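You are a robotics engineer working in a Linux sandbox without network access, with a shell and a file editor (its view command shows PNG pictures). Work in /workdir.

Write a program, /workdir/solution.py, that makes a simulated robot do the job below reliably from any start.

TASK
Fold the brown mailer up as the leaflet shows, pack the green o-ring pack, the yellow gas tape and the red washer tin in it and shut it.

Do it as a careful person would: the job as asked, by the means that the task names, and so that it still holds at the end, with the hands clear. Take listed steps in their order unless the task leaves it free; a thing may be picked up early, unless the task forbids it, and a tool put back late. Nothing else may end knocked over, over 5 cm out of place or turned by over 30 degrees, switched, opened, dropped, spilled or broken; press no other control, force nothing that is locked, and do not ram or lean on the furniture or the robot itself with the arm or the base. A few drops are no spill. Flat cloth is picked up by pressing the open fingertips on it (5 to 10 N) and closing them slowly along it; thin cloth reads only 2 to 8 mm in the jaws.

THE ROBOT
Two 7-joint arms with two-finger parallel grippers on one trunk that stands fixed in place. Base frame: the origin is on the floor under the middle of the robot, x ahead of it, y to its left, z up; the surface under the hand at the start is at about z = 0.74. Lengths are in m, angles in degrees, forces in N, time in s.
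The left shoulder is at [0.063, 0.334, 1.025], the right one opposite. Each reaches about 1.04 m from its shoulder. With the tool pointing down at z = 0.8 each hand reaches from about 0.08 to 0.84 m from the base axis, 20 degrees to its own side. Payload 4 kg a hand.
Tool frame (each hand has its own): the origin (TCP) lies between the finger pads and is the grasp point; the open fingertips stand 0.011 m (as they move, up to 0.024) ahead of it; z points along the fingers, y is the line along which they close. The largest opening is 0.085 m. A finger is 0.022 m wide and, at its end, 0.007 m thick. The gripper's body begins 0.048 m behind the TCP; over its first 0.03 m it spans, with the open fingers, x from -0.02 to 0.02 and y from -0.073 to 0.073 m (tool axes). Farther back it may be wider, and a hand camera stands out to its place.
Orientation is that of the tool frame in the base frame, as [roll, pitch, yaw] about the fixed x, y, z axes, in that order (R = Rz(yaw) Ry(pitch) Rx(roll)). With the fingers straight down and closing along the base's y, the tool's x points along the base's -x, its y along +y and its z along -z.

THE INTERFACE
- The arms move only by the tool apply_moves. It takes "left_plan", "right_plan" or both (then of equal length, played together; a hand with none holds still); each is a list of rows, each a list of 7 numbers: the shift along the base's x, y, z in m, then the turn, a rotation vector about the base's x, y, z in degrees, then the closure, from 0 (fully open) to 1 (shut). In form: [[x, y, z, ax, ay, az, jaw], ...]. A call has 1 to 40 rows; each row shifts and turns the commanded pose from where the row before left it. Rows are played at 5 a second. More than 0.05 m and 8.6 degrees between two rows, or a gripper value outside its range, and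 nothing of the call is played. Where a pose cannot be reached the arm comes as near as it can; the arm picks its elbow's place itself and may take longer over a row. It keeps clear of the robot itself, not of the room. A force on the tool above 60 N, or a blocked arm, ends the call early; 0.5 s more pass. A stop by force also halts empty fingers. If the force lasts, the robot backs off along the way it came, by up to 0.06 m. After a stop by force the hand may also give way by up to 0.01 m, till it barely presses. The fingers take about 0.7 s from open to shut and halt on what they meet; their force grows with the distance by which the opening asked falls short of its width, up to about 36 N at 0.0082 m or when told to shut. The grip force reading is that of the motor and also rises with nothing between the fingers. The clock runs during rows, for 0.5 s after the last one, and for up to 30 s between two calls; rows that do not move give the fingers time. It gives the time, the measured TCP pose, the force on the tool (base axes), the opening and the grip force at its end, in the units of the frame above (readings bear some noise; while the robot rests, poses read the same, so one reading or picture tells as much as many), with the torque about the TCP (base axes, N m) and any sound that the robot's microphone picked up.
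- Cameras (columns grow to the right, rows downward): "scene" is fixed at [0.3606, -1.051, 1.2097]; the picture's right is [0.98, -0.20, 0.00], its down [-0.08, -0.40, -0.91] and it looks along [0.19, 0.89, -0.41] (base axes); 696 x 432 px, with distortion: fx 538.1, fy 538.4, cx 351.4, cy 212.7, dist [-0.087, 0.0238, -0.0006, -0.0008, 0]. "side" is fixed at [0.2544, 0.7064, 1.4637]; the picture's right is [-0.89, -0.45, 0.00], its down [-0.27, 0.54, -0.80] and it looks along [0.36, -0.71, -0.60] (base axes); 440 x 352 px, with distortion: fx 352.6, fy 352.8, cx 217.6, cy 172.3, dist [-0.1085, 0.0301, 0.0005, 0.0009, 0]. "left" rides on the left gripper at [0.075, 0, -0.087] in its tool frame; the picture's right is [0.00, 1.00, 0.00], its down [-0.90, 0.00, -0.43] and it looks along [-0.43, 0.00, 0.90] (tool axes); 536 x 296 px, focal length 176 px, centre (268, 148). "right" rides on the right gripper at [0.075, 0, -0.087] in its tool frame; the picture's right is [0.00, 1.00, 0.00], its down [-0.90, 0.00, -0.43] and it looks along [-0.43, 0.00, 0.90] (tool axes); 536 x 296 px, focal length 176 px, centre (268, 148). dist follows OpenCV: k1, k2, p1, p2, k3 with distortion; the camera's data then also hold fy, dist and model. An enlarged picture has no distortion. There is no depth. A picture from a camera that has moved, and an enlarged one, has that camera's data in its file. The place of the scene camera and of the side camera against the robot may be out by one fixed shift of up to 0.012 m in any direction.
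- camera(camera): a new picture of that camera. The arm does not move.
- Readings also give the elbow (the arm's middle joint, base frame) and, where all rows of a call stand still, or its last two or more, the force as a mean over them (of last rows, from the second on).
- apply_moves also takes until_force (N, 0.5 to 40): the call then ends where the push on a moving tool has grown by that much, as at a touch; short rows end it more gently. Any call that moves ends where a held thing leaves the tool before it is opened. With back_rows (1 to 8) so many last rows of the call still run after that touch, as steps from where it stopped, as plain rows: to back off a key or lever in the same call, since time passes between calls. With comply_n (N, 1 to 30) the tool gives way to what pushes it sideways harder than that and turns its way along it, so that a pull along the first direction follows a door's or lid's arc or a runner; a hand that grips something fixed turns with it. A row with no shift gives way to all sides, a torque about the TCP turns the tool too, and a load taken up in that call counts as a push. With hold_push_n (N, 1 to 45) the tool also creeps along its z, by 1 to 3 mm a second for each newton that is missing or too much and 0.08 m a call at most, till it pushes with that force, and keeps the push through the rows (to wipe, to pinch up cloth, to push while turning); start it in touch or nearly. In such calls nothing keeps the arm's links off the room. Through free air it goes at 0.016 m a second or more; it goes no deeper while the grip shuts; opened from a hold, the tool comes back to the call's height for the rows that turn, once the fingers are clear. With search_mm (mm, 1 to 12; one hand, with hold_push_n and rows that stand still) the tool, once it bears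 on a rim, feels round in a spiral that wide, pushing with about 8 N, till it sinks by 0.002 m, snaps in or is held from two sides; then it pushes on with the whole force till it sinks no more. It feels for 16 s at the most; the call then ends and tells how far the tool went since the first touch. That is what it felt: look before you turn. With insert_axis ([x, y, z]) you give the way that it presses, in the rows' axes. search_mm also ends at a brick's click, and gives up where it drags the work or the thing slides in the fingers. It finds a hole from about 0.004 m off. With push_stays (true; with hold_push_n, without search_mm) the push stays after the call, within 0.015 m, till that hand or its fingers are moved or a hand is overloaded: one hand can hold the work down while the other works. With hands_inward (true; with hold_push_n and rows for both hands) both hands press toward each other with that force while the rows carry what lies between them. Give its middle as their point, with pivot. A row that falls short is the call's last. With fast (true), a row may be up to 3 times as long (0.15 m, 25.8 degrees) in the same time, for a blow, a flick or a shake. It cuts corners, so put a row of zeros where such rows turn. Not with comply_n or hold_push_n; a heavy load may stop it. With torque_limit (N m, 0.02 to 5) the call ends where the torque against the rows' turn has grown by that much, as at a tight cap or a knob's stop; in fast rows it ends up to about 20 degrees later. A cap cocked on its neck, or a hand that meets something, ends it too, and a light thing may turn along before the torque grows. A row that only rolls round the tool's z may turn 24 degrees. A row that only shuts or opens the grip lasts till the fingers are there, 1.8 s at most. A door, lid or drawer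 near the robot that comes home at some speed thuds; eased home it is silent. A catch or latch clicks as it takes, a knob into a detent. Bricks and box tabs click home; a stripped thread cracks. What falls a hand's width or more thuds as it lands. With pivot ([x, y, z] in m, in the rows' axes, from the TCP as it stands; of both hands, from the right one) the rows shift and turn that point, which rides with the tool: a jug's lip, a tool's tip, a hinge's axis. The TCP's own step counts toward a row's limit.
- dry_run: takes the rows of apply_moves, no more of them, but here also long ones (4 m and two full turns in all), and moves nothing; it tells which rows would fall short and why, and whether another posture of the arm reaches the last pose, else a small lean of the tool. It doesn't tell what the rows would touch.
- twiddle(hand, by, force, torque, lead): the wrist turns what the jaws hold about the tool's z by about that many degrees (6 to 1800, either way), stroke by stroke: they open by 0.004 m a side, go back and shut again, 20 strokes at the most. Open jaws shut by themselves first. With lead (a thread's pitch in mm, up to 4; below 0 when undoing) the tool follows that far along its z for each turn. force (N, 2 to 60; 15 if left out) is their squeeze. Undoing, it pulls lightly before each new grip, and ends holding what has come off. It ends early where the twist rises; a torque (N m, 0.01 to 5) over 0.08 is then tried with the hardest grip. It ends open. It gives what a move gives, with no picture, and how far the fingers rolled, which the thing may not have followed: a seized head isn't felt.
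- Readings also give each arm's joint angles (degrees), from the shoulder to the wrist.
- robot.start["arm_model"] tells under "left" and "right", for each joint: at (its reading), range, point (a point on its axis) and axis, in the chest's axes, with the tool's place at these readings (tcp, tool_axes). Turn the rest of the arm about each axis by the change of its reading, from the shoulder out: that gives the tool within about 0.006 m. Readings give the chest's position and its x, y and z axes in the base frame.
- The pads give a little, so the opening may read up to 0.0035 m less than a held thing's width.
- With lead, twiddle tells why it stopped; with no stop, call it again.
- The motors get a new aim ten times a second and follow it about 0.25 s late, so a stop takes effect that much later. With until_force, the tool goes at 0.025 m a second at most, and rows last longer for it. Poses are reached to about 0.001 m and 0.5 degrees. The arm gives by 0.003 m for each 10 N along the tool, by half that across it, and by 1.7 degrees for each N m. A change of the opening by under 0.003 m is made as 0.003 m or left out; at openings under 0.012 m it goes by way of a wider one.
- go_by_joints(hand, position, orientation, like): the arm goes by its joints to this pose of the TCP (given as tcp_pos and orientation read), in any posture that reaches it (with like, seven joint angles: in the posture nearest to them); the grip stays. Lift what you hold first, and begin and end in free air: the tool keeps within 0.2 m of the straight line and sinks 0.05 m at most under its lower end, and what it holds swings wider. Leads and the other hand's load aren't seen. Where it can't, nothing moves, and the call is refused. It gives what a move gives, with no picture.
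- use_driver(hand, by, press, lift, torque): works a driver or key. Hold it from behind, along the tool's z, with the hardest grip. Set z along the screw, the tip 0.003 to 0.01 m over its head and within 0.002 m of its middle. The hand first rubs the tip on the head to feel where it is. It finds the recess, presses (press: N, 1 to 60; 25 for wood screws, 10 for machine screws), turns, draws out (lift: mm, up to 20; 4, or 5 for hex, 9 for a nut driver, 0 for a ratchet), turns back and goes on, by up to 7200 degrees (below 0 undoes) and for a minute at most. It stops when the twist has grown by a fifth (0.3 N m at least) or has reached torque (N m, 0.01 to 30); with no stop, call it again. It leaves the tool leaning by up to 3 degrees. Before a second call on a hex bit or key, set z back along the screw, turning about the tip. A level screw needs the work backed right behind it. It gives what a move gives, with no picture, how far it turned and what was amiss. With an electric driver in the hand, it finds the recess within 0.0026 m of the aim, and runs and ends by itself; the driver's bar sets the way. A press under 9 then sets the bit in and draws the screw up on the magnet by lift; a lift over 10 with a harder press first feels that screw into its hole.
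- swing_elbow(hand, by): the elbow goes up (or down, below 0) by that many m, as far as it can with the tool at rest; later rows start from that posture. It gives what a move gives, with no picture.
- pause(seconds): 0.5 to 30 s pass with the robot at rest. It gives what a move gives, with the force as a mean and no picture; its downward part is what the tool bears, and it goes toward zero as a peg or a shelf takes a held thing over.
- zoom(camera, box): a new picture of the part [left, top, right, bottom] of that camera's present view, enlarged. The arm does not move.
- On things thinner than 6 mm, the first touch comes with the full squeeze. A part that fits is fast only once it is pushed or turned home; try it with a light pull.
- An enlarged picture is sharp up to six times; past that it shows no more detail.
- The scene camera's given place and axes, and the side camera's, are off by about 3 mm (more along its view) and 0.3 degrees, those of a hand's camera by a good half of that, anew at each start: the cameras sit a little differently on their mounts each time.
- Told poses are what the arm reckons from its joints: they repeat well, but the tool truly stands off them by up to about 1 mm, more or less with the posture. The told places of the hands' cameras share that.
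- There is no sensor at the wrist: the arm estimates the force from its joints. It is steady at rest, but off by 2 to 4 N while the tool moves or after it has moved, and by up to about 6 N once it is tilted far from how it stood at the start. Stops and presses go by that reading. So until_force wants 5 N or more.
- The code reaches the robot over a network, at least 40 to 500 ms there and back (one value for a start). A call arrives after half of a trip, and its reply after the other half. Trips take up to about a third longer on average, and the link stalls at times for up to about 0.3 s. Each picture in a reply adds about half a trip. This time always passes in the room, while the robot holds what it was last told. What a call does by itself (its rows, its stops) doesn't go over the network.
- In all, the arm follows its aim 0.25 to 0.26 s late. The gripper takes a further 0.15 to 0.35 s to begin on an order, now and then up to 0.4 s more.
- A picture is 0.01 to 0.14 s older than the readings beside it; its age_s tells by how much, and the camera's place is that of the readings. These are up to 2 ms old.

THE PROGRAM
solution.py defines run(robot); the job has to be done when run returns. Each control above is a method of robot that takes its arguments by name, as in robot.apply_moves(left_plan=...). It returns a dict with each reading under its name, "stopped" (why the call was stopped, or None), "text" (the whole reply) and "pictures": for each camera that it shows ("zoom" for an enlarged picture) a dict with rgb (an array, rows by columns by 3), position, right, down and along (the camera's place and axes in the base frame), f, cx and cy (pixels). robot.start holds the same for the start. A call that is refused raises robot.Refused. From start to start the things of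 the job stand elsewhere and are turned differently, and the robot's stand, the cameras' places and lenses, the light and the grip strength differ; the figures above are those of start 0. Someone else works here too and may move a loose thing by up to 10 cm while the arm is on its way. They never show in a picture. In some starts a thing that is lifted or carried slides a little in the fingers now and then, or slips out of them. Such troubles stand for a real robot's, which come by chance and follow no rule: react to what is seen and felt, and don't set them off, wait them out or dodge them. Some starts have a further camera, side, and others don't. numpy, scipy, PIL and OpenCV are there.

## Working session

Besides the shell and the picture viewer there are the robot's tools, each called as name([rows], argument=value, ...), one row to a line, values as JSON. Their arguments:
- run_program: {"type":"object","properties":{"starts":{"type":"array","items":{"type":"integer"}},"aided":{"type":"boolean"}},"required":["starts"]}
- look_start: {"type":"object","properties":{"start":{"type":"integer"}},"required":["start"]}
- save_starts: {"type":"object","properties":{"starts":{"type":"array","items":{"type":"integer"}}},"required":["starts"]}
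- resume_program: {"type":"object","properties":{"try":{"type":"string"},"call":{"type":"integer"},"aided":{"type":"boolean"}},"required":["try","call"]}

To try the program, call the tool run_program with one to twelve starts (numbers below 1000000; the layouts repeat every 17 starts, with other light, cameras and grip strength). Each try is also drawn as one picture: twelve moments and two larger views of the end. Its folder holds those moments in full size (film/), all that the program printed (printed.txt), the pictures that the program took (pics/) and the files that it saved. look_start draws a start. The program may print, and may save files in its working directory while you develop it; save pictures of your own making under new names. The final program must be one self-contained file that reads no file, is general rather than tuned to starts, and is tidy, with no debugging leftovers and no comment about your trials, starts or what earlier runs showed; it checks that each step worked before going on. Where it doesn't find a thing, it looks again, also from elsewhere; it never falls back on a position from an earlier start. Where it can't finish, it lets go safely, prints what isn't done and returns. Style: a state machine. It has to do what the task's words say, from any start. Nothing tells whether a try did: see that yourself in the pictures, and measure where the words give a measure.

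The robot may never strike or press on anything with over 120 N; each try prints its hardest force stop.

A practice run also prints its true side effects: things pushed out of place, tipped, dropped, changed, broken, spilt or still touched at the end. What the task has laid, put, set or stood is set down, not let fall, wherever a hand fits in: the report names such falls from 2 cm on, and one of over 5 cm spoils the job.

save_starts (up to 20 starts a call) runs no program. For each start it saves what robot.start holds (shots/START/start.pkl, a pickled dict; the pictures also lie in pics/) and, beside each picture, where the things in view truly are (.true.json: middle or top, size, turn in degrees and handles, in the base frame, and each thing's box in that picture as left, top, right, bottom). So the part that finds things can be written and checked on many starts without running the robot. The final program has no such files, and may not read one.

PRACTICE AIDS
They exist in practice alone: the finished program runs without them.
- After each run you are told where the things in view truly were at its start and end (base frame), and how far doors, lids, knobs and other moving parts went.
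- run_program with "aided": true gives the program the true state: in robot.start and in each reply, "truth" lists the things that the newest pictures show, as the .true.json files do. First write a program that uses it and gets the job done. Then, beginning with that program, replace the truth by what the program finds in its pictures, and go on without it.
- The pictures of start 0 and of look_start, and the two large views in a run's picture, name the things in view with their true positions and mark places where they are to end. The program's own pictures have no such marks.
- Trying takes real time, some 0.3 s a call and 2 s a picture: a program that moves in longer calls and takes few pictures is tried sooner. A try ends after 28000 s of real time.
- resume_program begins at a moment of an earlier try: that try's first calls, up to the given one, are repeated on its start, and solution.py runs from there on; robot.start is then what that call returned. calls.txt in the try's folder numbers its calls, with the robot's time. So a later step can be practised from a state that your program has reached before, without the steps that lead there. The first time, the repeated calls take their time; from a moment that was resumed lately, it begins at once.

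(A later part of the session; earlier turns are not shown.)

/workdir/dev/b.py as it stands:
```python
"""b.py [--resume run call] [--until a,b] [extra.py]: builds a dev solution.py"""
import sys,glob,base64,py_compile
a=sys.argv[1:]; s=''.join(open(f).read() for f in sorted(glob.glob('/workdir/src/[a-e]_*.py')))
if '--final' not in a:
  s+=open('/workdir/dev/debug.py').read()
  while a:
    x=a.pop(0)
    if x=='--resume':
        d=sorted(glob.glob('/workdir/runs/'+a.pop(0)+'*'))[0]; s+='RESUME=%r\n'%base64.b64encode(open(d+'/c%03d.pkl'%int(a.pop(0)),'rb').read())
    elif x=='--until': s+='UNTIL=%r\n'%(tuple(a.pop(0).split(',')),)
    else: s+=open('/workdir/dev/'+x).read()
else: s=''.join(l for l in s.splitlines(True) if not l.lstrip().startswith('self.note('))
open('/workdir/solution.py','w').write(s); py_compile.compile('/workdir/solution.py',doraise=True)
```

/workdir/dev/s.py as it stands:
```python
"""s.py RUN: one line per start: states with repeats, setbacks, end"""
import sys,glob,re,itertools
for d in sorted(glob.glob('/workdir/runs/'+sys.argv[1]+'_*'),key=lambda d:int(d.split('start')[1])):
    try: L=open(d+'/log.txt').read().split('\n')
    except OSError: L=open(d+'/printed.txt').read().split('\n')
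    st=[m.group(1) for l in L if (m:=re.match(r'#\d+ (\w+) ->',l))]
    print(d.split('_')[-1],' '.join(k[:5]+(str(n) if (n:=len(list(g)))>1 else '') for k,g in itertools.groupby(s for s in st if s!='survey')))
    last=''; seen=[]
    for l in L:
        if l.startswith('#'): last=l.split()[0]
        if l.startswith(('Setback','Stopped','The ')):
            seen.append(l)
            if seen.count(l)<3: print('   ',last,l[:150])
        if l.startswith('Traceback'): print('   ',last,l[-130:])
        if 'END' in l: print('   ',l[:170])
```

run_program(starts=[35,206,225,249,268,305], aided=true)

```text
start 35: the program ran to its end; ended at 1522 s after 588 calls; force stops 0; side effects: none; picture: runs/061_start35/film.png
truly, at the start (base frame, m): brown mailer middle [0.564, -0.061, 0.741], turned -89.0 degrees; green o-ring pack middle [0.703, -0.289, 0.748], turned 65.0 degrees; brown mailer inside top [0.568, -0.061, 0.743], turned -89.0 degrees; yellow gas tape middle [0.573, -0.407, 0.748], turned -91.0 degrees; red washer tin middle [0.624, 0.303, 0.748], turned 99.0 degrees; brown mailer left front ear middle [0.469, 0.058, 0.741], turned to -0.0 degrees (shut 90.0, open 0.0); brown mailer right front ear middle [0.474, -0.184, 0.741], turned to -0.0 degrees (shut 90.0, open 0.0); brown mailer left inner wall middle [0.559, 0.147, 0.741], turned to 0.0 degrees (shut 90.0, open 0.0); brown mailer right inner wall middle [0.568, -0.269, 0.741], turned to 0.0 degrees (shut 90.0, open 0.0); brown mailer left wall top middle [0.56, 0.11, 0.741], turned to 0.0 degrees (shut 90.0, open 0.0); brown mailer right wall top middle [0.568, -0.232, 0.741], turned to 0.0 degrees (shut 90.0, open 0.0); brown mailer left outer wall middle [0.561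, 0.072, 0.741], turned to -0.0 degrees (shut 90.0, open 0.0); brown mailer right outer wall middle [0.567, -0.194, 0.741], turned to -0.0 degrees (shut 90.0, open 0.0); brown mailer front wall middle [0.47, -0.063, 0.741], turned to 0.0 degrees (shut 90.0, open 0.0); brown mailer right back ear middle [0.659, -0.18, 0.741], turned to 0.0 degrees (shut 90.0, open 0.0); brown mailer left back ear middle [0.653, 0.062, 0.741], turned to 0.0 degrees (shut 90.0, open 0.0)
truly, at the end (base frame, m): brown mailer middle [0.561, 0.002, 0.741], turned -87.0 degrees; green o-ring pack middle [0.54, 0.006, 0.751], turned 93.0 degrees; brown mailer inside top [0.565, 0.002, 0.743], turned -87.0 degrees; yellow gas tape middle [0.591, -0.04, 0.751], turned -100.0 degrees; red washer tin middle [0.586, 0.029, 0.751], turned 102.0 degrees; brown mailer left wall top middle [0.556, 0.097, 0.81], turned to 90.9 degrees (shut 90.0, open 0.0); brown mailer right wall top middle [0.565, -0.093, 0.81], turned to 93.2 degrees (shut 90.0, open 0.0); brown mailer left front ear middle [0.523, 0.095, 0.775], turned to 89.5 degrees (shut 90.0, open 0.0); brown mailer right front ear middle [0.532, -0.095, 0.775], turned to 89.5 degrees (shut 90.0, open 0.0); brown mailer left outer wall middle [0.556, 0.1, 0.776], turned to 89.6 degrees (shut 90.0, open 0.0); brown mailer left inner wall middle [0.556, 0.093, 0.776], turned to 88.5 degrees (shut 90.0, open 0.0); brown mailer right outer wall middle [0.565, -0.097, 0.776], turned to 89.6 degrees (shut 90.0, open 0.0); brown mailer left lid wing middle [0.558, 0.083, 0.783], turned to 103.2 degrees (shut 90.0, open 0.0); brown mailer right inner wall middle [0.565, -0.09, 0.776], turned to 86.2 degrees (shut 90.0, open 0.0); brown mailer right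 lid wing middle [0.566, -0.081, 0.783], turned to 100.3 degrees (shut 90.0, open 0.0); brown mailer left back ear middle [0.588, 0.098, 0.774], turned to 89.5 degrees (shut 90.0, open 0.0)
truly, parts that move: brown mailer left front ear turns from 90 (shut) to 0 (open) degrees: -0 at the start, -52.9 to 167.7 on the way, 89.5 at the end; brown mailer right front ear turns from 90 (shut) to 0 (open) degrees: -0 at the start, -61 to 165.9 on the way, 89.5 at the end; brown mailer left inner wall turns from 90 (shut) to 0 (open) degrees: 0 at the start, -1.6 to 106.7 on the way, 88.5 at the end; brown mailer right inner wall turns from 90 (shut) to 0 (open) degrees: 0 at the start, 0 to 107.3 on the way, 86.2 at the end; brown mailer left wall top turns from 90 (shut) to 0 (open) degrees: 0 at the start, -0.2 to 98.2 on the way, 90.9 at the end; brown mailer right wall top turns from 90 (shut) to 0 (open) degrees: 0 at the start, 0 to 98.1 on the way, 93.2 at the end; brown mailer left outer wall turns from 90 (shut) to 0 (open) degrees: -0 at the start, -0 to 90.4 on the way, 89.6 at the end; brown mailer right outer wall turns from 90 (shut) to 0 (open) degrees: -0 at the start, -0 to 90.4 on the way, 89.6 at the end

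start 206: the program ran to its end; ended at 1393 s after 532 calls; force stops 0; side effects: none; picture: runs/061_start206/film.png
truly, at the start (base frame, m): brown mailer middle [0.605, -0.011, 0.741], turned -111.0 degrees; green o-ring pack middle [0.77, -0.272, 0.748], turned 40.0 degrees; brown mailer inside top [0.609, -0.012, 0.743], turned -111.0 degrees; yellow gas tape middle [0.552, -0.306, 0.748], turned 136.0 degrees; red washer tin middle [0.735, 0.322, 0.748], turned -119.0 degrees; brown mailer left front ear middle [0.563, 0.135, 0.741], turned to -0.0 degrees (shut 90.0, open 0.0); brown mailer front wall middle [0.518, 0.023, 0.741], turned to 0.0 degrees (shut 90.0, open 0.0); brown mailer left outer wall middle [0.653, 0.113, 0.741], turned to -0.0 degrees (shut 90.0, open 0.0); brown mailer left wall top middle [0.667, 0.148, 0.741], turned to 0.0 degrees (shut 90.0, open 0.0); brown mailer left inner wall middle [0.68, 0.183, 0.741], turned to 0.0 degrees (shut 90.0, open 0.0); brown mailer left back ear middle [0.735, 0.069, 0.741], turned to 0.0 degrees (shut 90.0, open 0.0); brown mailer right inner wall middle [0.53, -0.205, 0.741], turned to 0.0 degrees (shut 90.0, open 0.0); brown mailer right front ear middle [0.475, -0.091, 0.741], turned to -0.0 degrees (shut 90.0, open 0.0); brown mailer right wall top middle [0.544, -0.17, 0.741], turned to 0.0 degrees (shut 90.0, open 0.0); brown mailer back wall middle [0.693, -0.045, 0.741], turned to -0.0 degrees (shut 90.0, open 0.0); brown mailer right outer wall middle [0.557, -0.135, 0.741], turned to -0.0 degrees (shut 90.0, open 0.0)
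truly, at the end (base frame, m): brown mailer middle [0.559, 0.0, 0.741], turned -88.0 degrees; green o-ring pack middle [0.538, 0.006, 0.751], turned 92.0 degrees; brown mailer inside top [0.563, 0.0, 0.743], turned -88.0 degrees; yellow gas tape middle [0.59, -0.042, 0.751], turned 137.0 degrees; red washer tin middle [0.585, 0.027, 0.751], turned -118.0 degrees; brown mailer left wall top middle [0.556, 0.095, 0.811], turned to 89.8 degrees (shut 90.0, open 0.0); brown mailer right wall top middle [0.562, -0.095, 0.81], turned to 91.7 degrees (shut 90.0, open 0.0); brown mailer left front ear middle [0.523, 0.094, 0.775], turned to 89.5 degrees (shut 90.0, open 0.0); brown mailer right front ear middle [0.529, -0.096, 0.775], turned to 89.5 degrees (shut 90.0, open 0.0); brown mailer left outer wall middle [0.556, 0.099, 0.776], turned to 89.6 degrees (shut 90.0, open 0.0); brown mailer right outer wall middle [0.562, -0.098, 0.776], turned to 89.6 degrees (shut 90.0, open 0.0); brown mailer left inner wall middle [0.556, 0.091, 0.777], turned to 89.6 degrees (shut 90.0, open 0.0); brown mailer left lid wing middle [0.558, 0.081, 0.783], turned to 103.2 degrees (shut 90.0, open 0.0); brown mailer right inner wall middle [0.562, -0.091, 0.776], turned to 87.7 degrees (shut 90.0, open 0.0); brown mailer right lid wing middle [0.563, -0.082, 0.783], turned to 100.1 degrees (shut 90.0, open 0.0); brown mailer left back ear middle [0.588, 0.096, 0.774], turned to 89.5 degrees (shut 90.0, open 0.0)
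truly, parts that move: brown mailer left front ear turns from 90 (shut) to 0 (open) degrees: -0 at the start, -54.4 to 171 on the way, 89.5 at the end; brown mailer front wall turns from 90 (shut) to 0 (open) degrees: 0 at the start, 0 to 156 on the way, 89.3 at the end; brown mailer left outer wall turns from 90 (shut) to 0 (open) degrees: -0 at the start, -0 to 90.3 on the way, 89.6 at the end; brown mailer left wall top turns from 90 (shut) to 0 (open) degrees: 0 at the start, -0.1 to 98.3 on the way, 89.8 at the end; brown mailer left inner wall turns from 90 (shut) to 0 (open) degrees: 0 at the start, -1.3 to 100.1 on the way, 89.6 at the end; brown mailer left back ear turns from 90 (shut) to 0 (open) degrees: 0 at the start, -54 to 164.4 on the way, 89.5 at the end; brown mailer right inner wall turns from 90 (shut) to 0 (open) degrees: 0 at the start, 0 to 108.4 on the way, 87.7 at the end; brown mailer right front ear turns from 90 (shut) to 0 (open) degrees: -0 at the start, -61.7 to 167.4 on the way, 89.5 at the end

start 225: the program ran to its end; ended at 1598 s after 515 calls; force stops 0; side effects: none; picture: runs/061_start225/film.png
truly, at the start (base frame, m): brown mailer middle [0.557, -0.058, 0.741], turned -98.0 degrees; green o-ring pack middle [0.724, -0.319, 0.748], turned -162.0 degrees; brown mailer inside top [0.561, -0.059, 0.743], turned -98.0 degrees; yellow gas tape middle [0.584, -0.442, 0.748], turned 42.0 degrees; red washer tin middle [0.679, 0.296, 0.748], turned 62.0 degrees; brown mailer left front ear middle [0.482, 0.074, 0.741], turned to -0.0 degrees (shut 90.0, open 0.0); brown mailer right inner wall middle [0.529, -0.264, 0.741], turned to 0.0 degrees (shut 90.0, open 0.0); brown mailer right wall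 top middle [0.534, -0.228, 0.741], turned to 0.0 degrees (shut 90.0, open 0.0); brown mailer left outer wall middle [0.575, 0.073, 0.741], turned to -0.0 degrees (shut 90.0, open 0.0); brown mailer left wall top middle [0.58, 0.111, 0.741], turned to 0.0 degrees (shut 90.0, open 0.0); brown mailer front wall middle [0.465, -0.046, 0.741], turned to 0.0 degrees (shut 90.0, open 0.0); brown mailer right front ear middle [0.449, -0.166, 0.741], turned to -0.0 degrees (shut 90.0, open 0.0); brown mailer left inner wall middle [0.585, 0.148, 0.741], turned to 0.0 degrees (shut 90.0, open 0.0); brown mailer right outer wall middle [0.539, -0.19, 0.741], turned to -0.0 degrees (shut 90.0, open 0.0); brown mailer right back ear middle [0.632, -0.191, 0.741], turned to 0.0 degrees (shut 90.0, open 0.0); brown mailer left back ear middle [0.665, 0.049, 0.741], turned to 0.0 degrees (shut 90.0, open 0.0)
truly, at the end (base frame, m): brown mailer middle [0.56, 0.0, 0.741], turned -87.0 degrees; green o-ring pack middle [0.54, -0.002, 0.751], turned -87.0 degrees; brown mailer inside top [0.564, 0.0, 0.743], turned -87.0 degrees; yellow gas tape middle [0.592, -0.045, 0.751], turned 47.0 degrees; red washer tin middle [0.588, 0.022, 0.751], turned 63.0 degrees; brown mailer left wall top middle [0.556, 0.095, 0.81], turned to 90.7 degrees (shut 90.0, open 0.0); brown mailer right wall top middle [0.564, -0.095, 0.81], turned to 91.4 degrees (shut 90.0, open 0.0); brown mailer left front ear middle [0.523, 0.094, 0.775], turned to 89.5 degrees (shut 90.0, open 0.0); brown mailer right front ear middle [0.531, -0.096, 0.775], turned to 89.5 degrees (shut 90.0, open 0.0); brown mailer left outer wall middle [0.556, 0.098, 0.776], turned to 89.6 degrees (shut 90.0, open 0.0); brown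 mailer right outer wall middle [0.564, -0.098, 0.776], turned to 89.6 degrees (shut 90.0, open 0.0); brown mailer left inner wall middle [0.556, 0.091, 0.776], turned to 88.7 degrees (shut 90.0, open 0.0); brown mailer left lid wing middle [0.557, 0.081, 0.783], turned to 103.2 degrees (shut 90.0, open 0.0); brown mailer right inner wall middle [0.564, -0.091, 0.776], turned to 88.0 degrees (shut 90.0, open 0.0); brown mailer right lid wing middle [0.565, -0.082, 0.783], turned to 101.0 degrees (shut 90.0, open 0.0); brown mailer left back ear middle [0.588, 0.097, 0.774], turned to 89.5 degrees (shut 90.0, open 0.0)
truly, parts that move: brown mailer left front ear turns from 90 (shut) to 0 (open) degrees: -0 at the start, -64.3 to 168.9 on the way, 89.5 at the end; brown mailer right inner wall turns from 90 (shut) to 0 (open) degrees: 0 at the start, 0 to 106.3 on the way, 88 at the end; brown mailer right wall top turns from 90 (shut) to 0 (open) degrees: 0 at the start, 0 to 98 on the way, 91.4 at the end; brown mailer left outer wall turns from 90 (shut) to 0 (open) degrees: -0 at the start, -0 to 90.4 on the way, 89.6 at the end; brown mailer left wall top turns from 90 (shut) to 0 (open) degrees: 0 at the start, 0 to 98.2 on the way, 90.7 at the end; brown mailer front wall turns from 90 (shut) to 0 (open) degrees: 0 at the start, 0 to 158.7 on the way, 89.2 at the end; brown mailer right front ear turns from 90 (shut) to 0 (open) degrees: -0 at the start, -65.2 to 166.6 on the way, 89.5 at the end; brown mailer left inner wall turns from 90 (shut) to 0 (open) degrees: 0 at the start, -1.2 to 107.8 on the way, 88.7 at the end

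start 249: the program ran to its end; ended at 1709 s after 653 calls; force stops 0; side effects: none; picture: runs/061_start249/film.png
truly, at the start (base frame, m): brown mailer middle [0.565, 0.026, 0.741], turned 114.0 degrees; green o-ring pack middle [0.668, -0.266, 0.748], turned -145.0 degrees; brown mailer inside top [0.561, 0.024, 0.743], turned 114.0 degrees; yellow gas tape middle [0.431, -0.293, 0.748], turned 57.0 degrees; red washer tin middle [0.573, 0.335, 0.748], turned 84.0 degrees; brown mailer left lid wing middle [0.442, -0.153, 0.741], turned to 0.0 degrees (shut 90.0, open 0.0); brown mailer left back ear middle [0.53, -0.122, 0.741], turned to 0.0 degrees (shut 90.0, open 0.0); brown mailer left inner wall middle [0.65, -0.164, 0.741], turned to 0.0 degrees (shut 90.0, open 0.0); brown mailer left wall top middle [0.635, -0.13, 0.741], turned to 0.0 degrees (shut 90.0, open 0.0); brown mailer left outer wall middle [0.619, -0.095, 0.741], turned to -0.0 degrees (shut 90.0, open 0.0); brown mailer right inner wall middle [0.48, 0.216, 0.741], turned to 0.0 degrees (shut 90.0, open 0.0); brown mailer right wall top middle [0.495, 0.182, 0.741], turned to 0.0 degrees (shut 90.0, open 0.0); brown mailer lid middle [0.396, -0.05, 0.741], turned to -0.0 degrees (shut 90.0, open 0.0); brown mailer right back ear middle [0.431, 0.099, 0.741], turned to 0.0 degrees (shut 90.0, open 0.0); brown mailer right outer wall middle [0.511, 0.147, 0.741], turned to -0.0 degrees (shut 90.0, open 0.0); brown mailer back wall middle [0.479, -0.012, 0.741], turned to -0.0 degrees (shut 90.0, open 0.0)
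truly, at the end (base frame, m): brown mailer middle [0.558, 0.007, 0.741], turned -83.0 degrees; green o-ring pack middle [0.536, 0.004, 0.751], turned -83.0 degrees; brown mailer inside top [0.562, 0.007, 0.743], turned -83.0 degrees; yellow gas tape middle [0.59, -0.039, 0.751], turned 57.0 degrees; red washer tin middle [0.581, 0.031, 0.751], turned 85.0 degrees; brown mailer left wall top middle [0.547, 0.101, 0.811], turned to 89.7 degrees (shut 90.0, open 0.0); brown mailer right wall top middle [0.569, -0.088, 0.81], turned to 91.7 degrees (shut 90.0, open 0.0); brown mailer left front ear middle [0.514, 0.097, 0.775], turned to 89.5 degrees (shut 90.0, open 0.0); brown mailer left outer wall middle [0.547, 0.105, 0.776], turned to 89.6 degrees (shut 90.0, open 0.0); brown mailer left inner wall middle [0.548, 0.098, 0.777], turned to 89.7 degrees (shut 90.0, open 0.0); brown mailer left lid wing middle [0.55, 0.087, 0.783], turned to 103.2 degrees (shut 90.0, open 0.0); brown mailer right front ear middle [0.537, -0.092, 0.775], turned to 89.5 degrees (shut 90.0, open 0.0); brown mailer left back ear middle [0.579, 0.105, 0.774], turned to 89.5 degrees (shut 90.0, open 0.0); brown mailer right outer wall middle [0.57, -0.091, 0.776], turned to 89.6 degrees (shut 90.0, open 0.0); brown mailer right inner wall middle [0.569, -0.084, 0.776], turned to 87.7 degrees (shut 90.0, open 0.0); brown mailer right lid wing middle [0.569, -0.075, 0.783], turned to 100.1 degrees (shut 90.0, open 0.0)
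truly, parts that move: brown mailer left lid wing turns from 90 (shut) to 0 (open) degrees: 0 at the start, 0 to 172 on the way, 103.2 at the end; brown mailer left back ear turns from 90 (shut) to 0 (open) degrees: 0 at the start, -35 to 162.8 on the way, 89.5 at the end; brown mailer left inner wall turns from 90 (shut) to 0 (open) degrees: 0 at the start, -1.4 to 101.8 on the way, 89.7 at the end; brown mailer left wall top turns from 90 (shut) to 0 (open) degrees: 0 at the start, 0 to 98.1 on the way, 89.7 at the end; brown mailer left outer wall turns from 90 (shut) to 0 (open) degrees: -0 at the start, -0 to 90.3 on the way, 89.6 at the end; brown mailer right inner wall turns from 90 (shut) to 0 (open) degrees: 0 at the start, 0 to 106.5 on the way, 87.7 at the end; brown mailer right wall top turns from 90 (shut) to 0 (open) degrees: 0 at the start, 0 to 97.5 on the way, 91.7 at the end; brown mailer lid turns from 90 (shut) to 0 (open) degrees: -0 at the start, -0.9 to 91.2 on the way, 91.2 at the end

start 268: the program ran to its end; ended at 1667 s after 554 calls; force stops 0; side effects: none; picture: runs/061_start268/film.png
truly, at the start (base frame, m): brown mailer middle [0.573, -0.06, 0.741], turned 58.0 degrees; green o-ring pack middle [0.441, -0.497, 0.748], turned 58.0 degrees; brown mailer inside top [0.57, -0.057, 0.743], turned 58.0 degrees; yellow gas tape middle [0.582, -0.479, 0.748], turned 146.0 degrees; red washer tin middle [0.579, 0.216, 0.748], turned -122.0 degrees; brown mailer lid middle [0.416, 0.039, 0.741], turned to -0.0 degrees (shut 90.0, open 0.0); brown mailer tuck flap middle [0.341, 0.086, 0.741], turned to -0.0 degrees (shut 90.0, open 0.0); brown mailer left lid wing middle [0.356, -0.056, 0.741], turned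 to 0.0 degrees (shut 90.0, open 0.0); brown mailer back wall middle [0.494, -0.01, 0.741], turned to -0.0 degrees (shut 90.0, open 0.0); brown mailer left back ear middle [0.43, -0.113, 0.741], turned to 0.0 degrees (shut 90.0, open 0.0); brown mailer right lid wing middle [0.476, 0.135, 0.741], turned to 0.0 degrees (shut 90.0, open 0.0); brown mailer left inner wall middle [0.462, -0.236, 0.741], turned to 0.0 degrees (shut 90.0, open 0.0); brown mailer left wall top middle [0.482, -0.204, 0.741], turned to 0.0 degrees (shut 90.0, open 0.0); brown mailer right back ear middle [0.559, 0.092, 0.741], turned to 0.0 degrees (shut 90.0, open 0.0); brown mailer left front ear middle [0.586, -0.211, 0.741], turned to -0.0 degrees (shut 90.0, open 0.0); brown mailer left outer wall middle [0.502, -0.172, 0.741], turned to -0.0 degrees (shut 90.0, open 0.0)
truly, at the end (base frame, m): brown mailer middle [0.549, 0.006, 0.741], turned -88.0 degrees; green o-ring pack middle [0.527, 0.004, 0.751], turned 92.0 degrees; brown mailer inside top [0.553, 0.006, 0.743], turned -88.0 degrees; yellow gas tape middle [0.578, -0.039, 0.751], turned 145.0 degrees; red washer tin middle [0.574, 0.029, 0.751], turned -120.0 degrees; brown mailer left wall top middle [0.545, 0.101, 0.81], turned to 91.3 degrees (shut 90.0, open 0.0); brown mailer right wall top middle [0.552, -0.089, 0.811], turned to 89.7 degrees (shut 90.0, open 0.0); brown mailer left front ear middle [0.512, 0.1, 0.775], turned to 89.5 degrees (shut 90.0, open 0.0); brown mailer left outer wall middle [0.545, 0.105, 0.776], turned to 89.6 degrees (shut 90.0, open 0.0); brown mailer right front ear middle [0.519, -0.09, 0.775], turned to 89.5 degrees (shut 90.0, open 0.0); brown mailer left inner wall middle [0.545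, 0.098, 0.776], turned to 88.2 degrees (shut 90.0, open 0.0); brown mailer left lid wing middle [0.547, 0.087, 0.783], turned to 103.2 degrees (shut 90.0, open 0.0); brown mailer right outer wall middle [0.552, -0.092, 0.776], turned to 89.6 degrees (shut 90.0, open 0.0); brown mailer right inner wall middle [0.552, -0.085, 0.777], turned to 89.7 degrees (shut 90.0, open 0.0); brown mailer left back ear middle [0.577, 0.102, 0.774], turned to 89.5 degrees (shut 90.0, open 0.0); brown mailer right lid wing middle [0.553, -0.075, 0.783], turned to 102.6 degrees (shut 90.0, open 0.0)
truly, parts that move: brown mailer lid turns from 90 (shut) to 0 (open) degrees: -0 at the start, -1.7 to 91.2 on the way, 91.1 at the end; brown mailer tuck flap turns from 90 (shut) to 0 (open) degrees: -0 at the start, -0 to 145.2 on the way, 88.5 at the end; brown mailer left lid wing turns from 90 (shut) to 0 (open) degrees: 0 at the start, 0 to 172 on the way, 103.2 at the end; brown mailer back wall turns from 90 (shut) to 0 (open) degrees: -0 at the start, -0 to 156.3 on the way, 91.1 at the end; brown mailer left back ear turns from 90 (shut) to 0 (open) degrees: 0 at the start, -56.4 to 166.1 on the way, 89.5 at the end; brown mailer right lid wing turns from 90 (shut) to 0 (open) degrees: 0 at the start, -0.2 to 172 on the way, 102.6 at the end; brown mailer left inner wall turns from 90 (shut) to 0 (open) degrees: 0 at the start, -1.4 to 108.8 on the way, 88.2 at the end; brown mailer left wall top turns from 90 (shut) to 0 (open) degrees: 0 at the start, 0 to 98 on the way, 91.3 at the end

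start 305: the program ran to its end; ended at 1523 s after 577 calls; force stops 0; side effects: none; picture: runs/061_start305/film.png
truly, at the start (base frame, m): brown mailer middle [0.532, -0.113, 0.741], turned -53.0 degrees; green o-ring pack middle [0.797, -0.276, 0.748], turned 49.0 degrees; brown mailer inside top [0.535, -0.11, 0.743], turned -53.0 degrees; yellow gas tape middle [0.504, -0.343, 0.748], turned -51.0 degrees; red washer tin middle [0.693, 0.203, 0.748], turned -44.0 degrees; brown mailer left wall top middle [0.43, 0.024, 0.741], turned to 0.0 degrees (shut 90.0, open 0.0); brown mailer left inner wall middle [0.407, 0.054, 0.741], turned to 0.0 degrees (shut 90.0, open 0.0); brown mailer left outer wall middle [0.452, -0.006, 0.741], turned to -0.0 degrees (shut 90.0, open 0.0); brown mailer left back ear middle [0.533, 0.04, 0.741], turned to 0.0 degrees (shut 90.0, open 0.0); brown mailer left front ear middle [0.386, -0.071, 0.741], turned to -0.0 degrees (shut 90.0, open 0.0); brown mailer left lid wing middle [0.613, 0.089, 0.741], turned to 0.0 degrees (shut 90.0, open 0.0); brown mailer back wall middle [0.607, -0.056, 0.741], turned to -0.0 degrees (shut 90.0, open 0.0); brown mailer right front ear middle [0.531, -0.265, 0.741], turned to -0.0 degrees (shut 90.0, open 0.0); brown mailer front wall middle [0.458, -0.169, 0.741], turned to 0.0 degrees (shut 90.0, open 0.0); brown mailer lid middle [0.68, -0.001, 0.741], turned to -0.0 degrees (shut 90.0, open 0.0); brown mailer right outer wall middle [0.612, -0.219, 0.741], turned to -0.0 degrees (shut 90.0, open 0.0)
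truly, at the end (base frame, m): brown mailer middle [0.553, 0.002, 0.741], turned -88.0 degrees; green o-ring pack middle [0.531, 0.005, 0.751], turned 92.0 degrees; brown mailer inside top [0.557, 0.002, 0.743], turned -88.0 degrees; yellow gas tape middle [0.584, -0.043, 0.751], turned -43.0 degrees; red washer tin middle [0.58, 0.029, 0.751], turned -42.0 degrees; brown mailer left wall top middle [0.551, 0.098, 0.81], turned to 90.7 degrees (shut 90.0, open 0.0); brown mailer right wall top middle [0.556, -0.093, 0.81], turned to 92.7 degrees (shut 90.0, open 0.0); brown mailer left front ear middle [0.518, 0.097, 0.775], turned to 89.5 degrees (shut 90.0, open 0.0); brown mailer right front ear middle [0.523, -0.094, 0.775], turned to 89.5 degrees (shut 90.0, open 0.0); brown mailer left outer wall middle [0.551, 0.101, 0.776], turned to 89.6 degrees (shut 90.0, open 0.0); brown mailer left inner wall middle [0.551, 0.094, 0.776], turned to 88.7 degrees (shut 90.0, open 0.0); brown mailer right outer wall middle [0.556, -0.096, 0.776], turned to 89.6 degrees (shut 90.0, open 0.0); brown mailer left lid wing middle [0.552, 0.083, 0.783], turned to 103.2 degrees (shut 90.0, open 0.0); brown mailer right inner wall middle [0.556, -0.089, 0.776], turned to 86.7 degrees (shut 90.0, open 0.0); brown mailer right lid wing middle [0.557, -0.079, 0.783], turned to 102.6 degrees (shut 90.0, open 0.0); brown mailer left back ear middle [0.583, 0.098, 0.774], turned to 89.5 degrees (shut 90.0, open 0.0)
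truly, parts that move: brown mailer left wall top turns from 90 (shut) to 0 (open) degrees: 0 at the start, 0 to 98.6 on the way, 90.7 at the end; brown mailer left inner wall turns from 90 (shut) to 0 (open) degrees: 0 at the start, -1.6 to 109.2 on the way, 88.7 at the end; brown mailer left outer wall turns from 90 (shut) to 0 (open) degrees: -0 at the start, -0 to 90.4 on the way, 89.6 at the end; brown mailer left back ear turns from 90 (shut) to 0 (open) degrees: 0 at the start, -60.2 to 162.5 on the way, 89.5 at the end; brown mailer left front ear turns from 90 (shut) to 0 (open) degrees: -0 at the start, -58.2 to 170.2 on the way, 89.5 at the end; brown mailer left lid wing turns from 90 (shut) to 0 (open) degrees: 0 at the start, 0 to 172 on the way, 103.2 at the end; brown mailer back wall turns from 90 (shut) to 0 (open) degrees: -0 at the start, -0 to 157.5 on the way, 91.1 at the end; brown mailer right front ear turns from 90 (shut) to 0 (open) degrees: -0 at the start, -62.1 to 168.1 on the way, 89.5 at the end
```

```bash
cd /workdir && python3 dev/s.py 061 2>&1 | cut -c1-220 | head -60; for d in runs/061_start*; do echo -n "$d: "; grep -o -E "preload [-0-9.]* [-0-9]+" $d/log.txt | awk '{printf "%s/%s ", $2,$3}'; echo; cat $d/printed.txt | grep -v "^#" | head; done
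```

```text
start35 make_5 calib lift_2 raise3 fold_3 strai2 roll_3 pack stow pack recov pack stow push_ stow pack stow slide stow pack creas2 gathe shut_
    #420 Setback in pack: stopped in row 8 (right hand): the held thing left the tool; the commanded pose is now the measured one
    #588 shut_lid -> END t=1522 at=[29. 4. 3.] err=[-1.3 2.2 0.1] pv=-20 true:gre[ -5. -20. 11.] yel[43. 28. 11.] red[-26. 27. 11.]
start206 make_5 calib lift_2 raise3 fold_3 strai2 roll_3 pack stow pack stow push_ stow pack stow slide stow pack creas2 gathe shut_
    #532 shut_lid -> END t=1393 at=[27. 2. 2.] err=[-2. 2. -0.1] pv=-21 true:gre[ -7. -21. 11.] yel[43. 30. 11.] red[-26. 27. 11.]
start225 make_3 calib lift_2 raise3 fold_3 strai2 roll_3 pack stow pack stow push_ stow pack stow slide stow pack creas2 gathe shut_
    #515 shut_lid -> END t=1597 at=[29. -1. 3.] err=[-0.9 -1. 0.2] pv=-20 true:gre[ 1. -20. 11.] yel[46. 30. 11.] red[-21. 29. 11.]
start249 make_3 recov make_8 calib lift_2 raise3 fold_3 strai2 roll_3 pack recov pack stow pack stow push_ stow pack stow slide stow pack creas2 gathe shut_
    #67 Setback in make_room: stopped in row 4 (left hand): the held thing left the tool; the commanded pose is now the measured one
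    #444 Setback in pack: stopped in row 15 (right hand): the held thing left the tool; the commanded pose is now the measured one
    #653 shut_lid -> END t=1709 at=[27. 4. 6.] err=[-1. -2.2 -0.3] pv=-22 true:gre[ -0. -22. 11.] yel[49. 26. 11.] red[-21. 25. 11.]
start268 make_8 calib lift_2 raise3 fold_3 strai2 roll_3 pack stow pack stow push_ stow pack stow slide stow pack creas2 gathe shut_
    #554 shut_lid -> END t=1666 at=[18. 6. 2.] err=[-0.9 -0.3 -0. ] pv=-22 true:gre[ 2. -22. 11.] yel[46. 28. 11.] red[-22. 26. 11.]
start305 make_5 calib lift_2 raise3 fold_3 strai2 roll_3 pack2 stow pack stow push_ stow pack stow slide stow pack creas2 gathe shut_
    #577 shut_lid -> END t=1523 at=[22. 2. 2.] err=[-1.2 -0.2 0. ] pv=-22 true:gre[ -3. -22. 11.] yel[46. 29. 11.] red[-26. 27. 11.]
runs/061_start206: 2.3/5 1.7/5 1.5/5 0.6/5 0.7/5 
runs/061_start225: 0.7/5 0.8/5 0.7/11 0.4/5 0.2/5 
runs/061_start249: 1.1/5 1.0/5 1.0/5 0.8/-1 0.6/5 
runs/061_start268: 0.6/11 0.3/5 0.8/5 0.8/5 0.5/5 0.5/5 
runs/061_start305: 0.6/5 0.1/5 0.5/5 0.5/5 0.5/5 
runs/061_start35: 0.3/-1 0.4/5 0.4/-1 0.4/11 0.4/5 
```

```bash
cd /workdir; echo; echo ------; cat src/c_vision.py
```

```text
------

# ----------------------------------------------------------------------------------- seeing

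DIRECTIONS = 16
CHANCE = 0.4
MOUNT_SPREAD = vec(1.5, 1.5, 2.0, 0.17, 0.17, 0.17)


def blur(image, sigma):
    return cv2.GaussianBlur(image, (0, 0), sigma)


def disc(diameter):
    return cv2.getStructuringElement(cv2.MORPH_ELLIPSE, (int(diameter) | 1,) * 2)


class View:
    """A picture of a hand's camera. mount is that camera's error of place and aim as far as
    it is known; blockers are balls (x, y, z, radius) that stand for the hands in view."""

    def __init__(self, side, picture, mount, blockers):
        self.side, self.mount, self.blockers = side, mount, blockers
        self.logs = np.log(np.asarray(picture["rgb"], np.float32) + 12)
        self.height, self.width = self.logs.shape[:2]
        self.eye = 1000 * np.array(picture["position"], float)
        self.axes = nearest_rotation(np.c_[picture["right"], picture["down"], picture["along"]])
        self.focal, self.centre = picture["f"], vec(picture["cx"], picture["cy"]) - 0.5
        self.edges = self.scale = None

    def project(self, points):
        seen = ((points - self.eye) @ self.axes - self.mount[:3]) @ turn(self.mount[3:], 1)
        return self.centre + self.focal * seen[..., :2] / np.maximum(seen[..., 2:], 1)

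    def clear(self, points):
        """Which of the points are in the picture and not behind a hand."""
        pixels = self.project(points)
        inside = np.all((pixels > 4) & (pixels < (self.width - 5, self.height - 5)), 1)
        sight, balls = points - self.eye, self.blockers[:, :3] - self.eye
        share = np.clip(sight @ balls.T / np.sum(sight ** 2, 1)[:, None], 0, 1)
        apart = np.linalg.norm(share[..., None] * sight[:, None] - balls, axis=2)
        return inside & np.all(apart > self.blockers[:, 3], 1)

    def find_edges(self, target):
        """How strong an edge or a line each pixel shows, for each direction."""
        self.scale = self.focal / ((target - self.eye) @ self.axes[:, 2])
        across = max(0.9, 1.2 * self.scale)
        ys, xs = np.mgrid[-12:13, -12:13]
        red, green, blue = cv2.split(self.logs)
        channels = ((red + green + blue) / 3 / 0.05, ((red + green) / 2 - blue) / 0.05)
        self.edges = np.zeros((DIRECTIONS, self.height, self.width), np.float32)
        for k, (c, s) in enumerate(zip(*cos_sin(np.arange(DIRECTIONS) * 180 / DIRECTIONS))):
            n, t = (ys * c - xs * s) / across, (xs * c + ys * s) / (3.3 * across)
            bell = np.exp(-(n ** 2 + t ** 2) / 2)
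            line = (n ** 2 - np.sum(n ** 2 * bell) / bell.sum()) * bell
            for kernel in (n * bell, line):
                kernel = (2 * kernel / np.abs(kernel).sum()).astype(np.float32)
                self.edges[k] += sum(cv2.filter2D(channel, -1, kernel) ** 2 for channel in channels)

    def edge_votes(self, pixels, directions):
        """From 0 to 1, how well edges of these directions show at these pixels."""
        layer = np.round(np.arctan2(directions[..., 1], directions[..., 0]) / np.pi * DIRECTIONS)
        xs = np.clip(pixels[..., 0], 0, self.width - 1)
        ys = np.clip(pixels[..., 1], 0, self.height - 1) + layer % DIRECTIONS * self.height
        strength = cv2.remap(self.edges.reshape(-1, self.width), np.atleast_2d(xs).astype(np.float32),
                             np.atleast_2d(ys).astype(np.float32), cv2.INTER_LINEAR)
        return strength / (1 + strength)

    def from_above(self, grid, height):
        """The picture's log colours on a level grid (xs, ys), and where it shows that grid."""
        points = np.dstack([*np.meshgrid(*grid, indexing="ij"),
                            np.full((len(grid[0]), len(grid[1])), TABLE + height)])
        pixels = self.project(points).astype(np.float32)
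        shown = np.all((pixels > 0) & (pixels < (self.width - 1, self.height - 1)), 2)
        return cv2.remap(self.logs, pixels, None, cv2.INTER_LINEAR), shown


def visible_marks(mailer, view, names=None):
    """Panels and blank points of the marks that view shows, their pixels and directions."""
    panels, points, along = mailer.marks_seen_from(view.eye)
    base = mailer.locate(panels, points)
    pixels = view.project(base)
    directions = view.project(mailer.locate(panels, points + along)) - pixels
    keep = view.clear(base) & (np.linalg.norm(directions, axis=1) > 0.3 * view.scale)
    if names is not None:
        keep &= np.isin(panels, [NAMES.index(name) for name in names])
    return panels[keep], points[keep], pixels[keep], unit(directions[keep])


def support(mailer, views, names=None):
    """The votes of all visible marks (of the named panels) for this state of the mailer."""
    votes = [np.zeros(0)]
    for view in views:
        _, _, pixels, directions = visible_marks(mailer, view, names)
        if len(pixels):
            votes.append(view.edge_votes(pixels, directions)[0])
    return np.concatenate(votes)


def search_place(mailer, views, reach, swing, names=None):
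    """The mailer where its edges show best, up to reach and swing from where it was."""
    spacing = max(2.0, reach / 20)
    shifts = np.arange(-reach, reach + 0.1, spacing)
    shifts = np.stack(np.meshgrid(shifts, shifts, 0.0), -1).reshape(-1, 1, 3)
    best = []
    for dyaw in np.arange(-swing, swing + 0.1, spacing / 2):
        turned, score = mailer.changed((0, 0, dyaw)), np.zeros(len(shifts))
        for view in views:
            panels, points, _, directions = visible_marks(turned, view, names)
            if len(panels):
                pixels = view.project(turned.locate(panels, points) + shifts)
                score += np.sum(view.edge_votes(pixels, directions) - CHANCE, 1)
        best.append((score.max(), *shifts[score.argmax(), 0, :2], dyaw))
    return mailer.changed(max(best)[1:])


def hanging_on(name):
    """This panel and all that it carries."""
    names = [name]
    for other, panel in PANELS.items():
        if panel.parent in names:
            names.append(other)
    return names


def search_bend(mailer, views, name, low, high):
    """The mailer with this crease bent as it shows best."""
    angles = np.arange(low, high + 0.1, 2.0)
    scores = [np.sum(support(mailer.changed(bends={name: angle}), views, hanging_on(name)) - CHANCE)
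              for angle in angles]
    return mailer.changed(bends={name: angles[np.argmax(scores)]})


def nearest_edges(mailer, view, reach):
    """For the visible marks: how far (mm) the picture's edge lies beside each, and how surely."""
    panels, points, pixels, directions = visible_marks(mailer, view)
    normals = directions @ np.array([[0, 1.0], [-1, 0]])
    if not len(panels):
        return panels, points, normals, np.zeros(0), np.zeros(0)
    offsets, spacing = np.linspace(-reach, reach, 25, retstep=True)
    votes = view.edge_votes(pixels[:, None] + normals[:, None] * offsets[:, None] * view.scale,
                            directions[:, None])
    left, middle, right = votes[:, :-2], votes[:, 1:-1], votes[:, 2:]
    worth = middle * (middle > left) * (middle >= right) * np.exp(-(offsets[1:-1] / reach) ** 2)
    pick = np.arange(len(votes)), worth.argmax(1)
    between = (right - left)[pick] / np.maximum(2 * (2 * middle - left - right)[pick], 1e-9)
    found = offsets[1:-1][pick[1]] + spacing * np.clip(between, -0.5, 0.5)
    return panels, points, normals, found, worth[pick] ** 2


def refine(mailer, views, names=(), mounts=()):
    """Fits the place, the named bends and the given mounts (in place) to the edges in view."""
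    def beside(state, view, panels, points, normals):
        return np.sum(view.project(state.locate(panels, points)) * normals, 1) / view.scale

    names, free = list(names), 3 + len(names)
    for reach in (5.0, 4.0, 3.0, 2.5, 2.5):
        rows, misses, weights = [], [], []
        nudged = [mailer.changed(0.1 * axis) for axis in np.eye(3)]
        nudged += [mailer.changed(bends={name: mailer.bends[name] + 0.1}) for name in names]
        for view in views:
            *marks, found, sure = nearest_edges(mailer, view, reach)
            now = beside(mailer, view, *marks)
            columns = [beside(state, view, *marks) - now for state in nudged]
            for mount in mounts:
                for k in range(6):
                    mount[k] += 0.1
                    columns.append(beside(mailer, view, *marks) - now)
                    mount[k] -= 0.1
            rows.append(10 * np.array(columns).T)
            misses.append(found)
            weights.append(sure)
        rows, misses, weights = np.vstack(rows), np.concatenate(misses), np.concatenate(weights)
        stiffness = np.concatenate([np.full(free, 0.02), *[(2 / MOUNT_SPREAD) ** 2 for _ in mounts]])
        pull = stiffness * np.concatenate([np.zeros(free), *mounts])
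        change = np.zeros(len(stiffness))
        for _ in range(4):
            weighted = rows.T * weights / (1 + ((misses - rows @ change) / (0.3 * reach)) ** 2)
            change = np.linalg.solve(weighted @ rows + np.diag(stiffness), weighted @ misses - pull)
        mailer = mailer.changed(change[:3], {n: mailer.bends[n] + d for n, d in zip(names, change[3:])})
        for mount, part in zip(mounts, change[free:].reshape(-1, 6)):
            mount += part
    return mailer


def track(mailer, views, unsure, fixed):
    """The mailer as views show it, and how well. unsure has the ranges of newly bent creases;
    the fixed ones cannot move any more."""
    loose = {name for crease in unsure for name in hanging_on(crease)}
    steady = [name for name in NAMES if name not in loose]
    free = [name for name in NAMES if name in unsure or (mailer.bends[name] and name not in fixed)]
    fits = []
    for reach, swing in ((20, 5), (110, 24)):
        fit = search_place(mailer, views, reach, swing, steady)
        fit = refine(search_place(fit, views, 8, 2, steady), views)
        for name in free:
            if name in unsure:
                fit = search_bend(fit, views, name, *unsure[name])
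        fit = refine(fit, views, free)
        fits.append((fit, support(fit, views).mean()))
        if fits[-1][1] > 0.6:
            break
    return max(fits, key=lambda f: f[1])


def tints(logs, shown):
    """Redness, yellowness and lightness against the table's wood."""
    red, green, blue = cv2.split(logs)
    values = np.dstack([red - green, green - blue, green])
    lit = shown & (green > np.log(70)) & (red > green) & (green > blue + 0.1)
    return cv2.split(values - np.median(values[lit if lit.any() else ...].reshape(-1, 3), 0))


def brownish(redness, yellowness, lightness):
    """Wood or card."""
    return (np.abs(redness) < 0.22) & (np.abs(redness + yellowness + 0.05) < 0.35) & (lightness > -1.0)


TABLE_GRID = np.arange(100, 1100, 4.0), np.arange(-760, 760, 4.0)


def footprint(place, grid):
    """The flat blank at place as a mask on a level grid."""
    mask = np.zeros((len(grid[0]), len(grid[1])), np.uint8)
    for panel in PANELS.values():
        cells = (place.to_base(panel.outline)[:, :2] - (grid[0][0], grid[1][0])) / np.diff(grid[0][:2])
        cv2.fillConvexPoly(mask, np.int32(16 * cells[:, ::-1]), 1, shift=4)
    return mask


def distinctness(mailer, views):
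    """How many more of its edges show for this place of the mailer than for places beside it."""
    beside = [support(mailer.changed((dx, dy, 0)), views) for dx in (-8, 8) for dy in (-8, 8)]
    return np.sum(support(mailer, views) - CHANCE) - np.sum(np.concatenate(beside) - CHANCE) / 4


def find_blank(views):
    """The flat blank, by its card being greyer than the wood and then by its edges."""
    greyer = 0
    for view in views:
        logs, shown = view.from_above(TABLE_GRID, CARD)
        redness, yellowness, lightness = tints(logs, shown)
        brown = (shown & brownish(redness, yellowness, lightness)).astype(np.float32)
        colour = yellowness + redness / 2
        around = blur(colour * brown, 15) / (blur(brown, 15) + 1e-3)
        greyer += np.where(brown > 0, np.clip(around - colour, -0.06, 0.06),
                           -0.03 * (shown & (lightness > -1.3))).astype(np.float32)
    cells = (4.0 * np.arange(-84, 85),) * 2
    within_reach = np.hypot(*np.meshgrid(*TABLE_GRID, indexing="ij")) < 850
    guesses = []
    for yaw in range(-180, 180, 3):
        inside = footprint(Place(0, 0, yaw), cells).astype(np.float32)
        score = cv2.filter2D(greyer, -1, inside - blur(inside, 4), borderType=cv2.BORDER_CONSTANT)
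        i, j = np.unravel_index(np.argmax(score * within_reach), score.shape)
        guesses.append((score[i, j], TABLE_GRID[0][i], TABLE_GRID[1][j], yaw))
    places = []
    for _, *numbers in sorted(guesses, reverse=True):
        place = Place(*numbers)
        if len(places) < 4 and all(np.any(np.abs(place.offset_to(p)) > (40, 40, 10)) for p in places):
            places.append(place)
    for view in views:
        view.find_edges(places[0].origin)
    fits = [refine(search_place(Mailer(place), views, 10, 3), views) for place in places]
    return max(fits, key=lambda mailer: distinctness(mailer, views))


def table_map(views):
    """Masks on TABLE_GRID: where there is bare wood or card, and where something else was seen."""
    bare, seen = False, False
    for view in views:
        logs, shown = view.from_above(TABLE_GRID, 0)
        redness, yellowness, lightness = tints(logs, shown)
        bare = bare | (shown & brownish(redness, yellowness, lightness))
        seen = seen | (shown & (lightness > -1.0))
    bare = cv2.morphologyEx(bare.astype(np.uint8), cv2.MORPH_CLOSE, disc(7)) > 0
    return bare, seen & ~bare


Good = namedtuple("Good", "length width height tint")
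GOODS = {
    "green o-ring pack": Good(70, 44, 16, lambda red, yellow: (yellow / 2 - red) * (red < -0.15)),
    "yellow gas tape": Good(52, 52, 17, lambda red, yellow: (yellow - 0.15) * (np.abs(red) < 0.25)),
    "red washer tin": Good(48, 48, 16, lambda red, yellow: (red - yellow / 2) * (yellow < 0.15)),
}
PACK, TAPE, TIN = GOODS


def rim(name):
    """The outline of one of the goods from above, in its own frame."""
    good = GOODS[name]
    if good.length > good.width:
        return np.array([(1, 1, 0), (-1, 1, 0), (-1, -1, 0), (1, -1, 0)]) * vec(*good[:3]) / 2
    return np.c_[(*cos_sin(np.arange(0, 360, 15)), np.zeros(24))] * good.width / 2


GOODS_GRID = np.arange(200, 1000, 2.0), np.arange(-720, 720, 2.0)


def blobs(tint):
    """Outlines of the patches of a tint on GOODS_GRID; fainter ones too, as glare pales it."""
    for least in (0.35, 0.2, 0.11):
        mask = cv2.morphologyEx((tint > least).astype(np.uint8), cv2.MORPH_CLOSE, disc(5))
        for contour in cv2.findContours(mask, cv2.RETR_LIST, cv2.CHAIN_APPROX_SIMPLE)[0]:
            if cv2.contourArea(contour) < 600:
                cv2.drawContours(mask, [contour], 0, 1, -1)
        mask = cv2.morphologyEx(mask, cv2.MORPH_OPEN, disc(9))
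        for contour in cv2.findContours(mask, cv2.RETR_EXTERNAL, cv2.CHAIN_APPROX_SIMPLE)[0]:
            left, top, width, height = cv2.boundingRect(contour)
            if np.sum(tint[top:top + height, left:left + width] > 0.35) > 20:
                yield cv2.convexHull(np.float32(contour[:, 0, ::-1] * 2 + [axis[0] for axis in GOODS_GRID]))


def find_good(name, view, floor=0.0):
    """How well (0 to 1) and where view shows one of the goods lying at the height floor."""
    good, middle = GOODS[name], floor + GOODS[name].height / 2
    logs, shown = view.from_above(GOODS_GRID, middle)
    redness, yellowness, lightness = tints(logs, shown)
    best = 0.0, None
    for blob in blobs(good.tint(redness, yellowness) * (shown & (lightness > -1.9))):
        moments = cv2.moments(blob)
        if not 0.4 < moments["m00"] / (good.length * good.width) < 2.2:
            continue
        for yaw in range(0, 180, 2) if good.length > good.width else (0,):
            place = Place(moments["m10"] / moments["m00"], moments["m01"] / moments["m00"], yaw)
            solid = np.vstack([place.to_base(rim(name) + h * Z) for h in (floor, floor + good.height)])
            sight = solid - view.eye
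            shadow = view.eye + sight * (TABLE + middle - view.eye[2]) / sight[:, 2:]
            shadow = cv2.convexHull(np.float32(shadow[:, :2]))
            shared = cv2.intersectConvexConvex(blob, shadow)[0]
            match = shared / (moments["m00"] + cv2.contourArea(shadow) - shared)
            if good.length == good.width:
                # The rim may be dark or of another colour, but the far edge is the top's.
                away = unit((place.origin - view.eye)[:2])
                place = place.moved(*(np.max(blob @ away) + 0.5 - np.max(shadow @ away)) * away, 0)
            if match > best[0]:
                best = match, place
    return best
```

```bash
cd /workdir && python3 dev/b.py --final && cp solution.py dev/final_b.py && wc -l solution.py && grep -n -E "note|truth|open\(|pickle|print" solution.py; python3 -m pyflakes solution.py 2>&1 | head; awk 'length>118' solution.py | wc -l
```

```text
1798 solution.py
431:def footprint(place, grid):
461:        inside = footprint(Place(0, 0, yaw), cells).astype(np.float32)
832:    return ((u < 380) & (v < 75)) | ((u < 290) & (v < 150)) | (footprint(HOME, TABLE_GRID) > 0)
848:                    swept |= footprint(last.moved(*(share * last.offset_to(stop))), TABLE_GRID)
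905:            print(f"Setback in {state.__name__}: {setback}")
1792:        print("The mailer is folded, packed and shut.")
1794:        print(f"Stopped: {reason}. Not done: {', '.join(job.undone())}.")
1798:            print(f"The hands could not be parked: {setback}")
python3.13: No module named pyflakes
0
```

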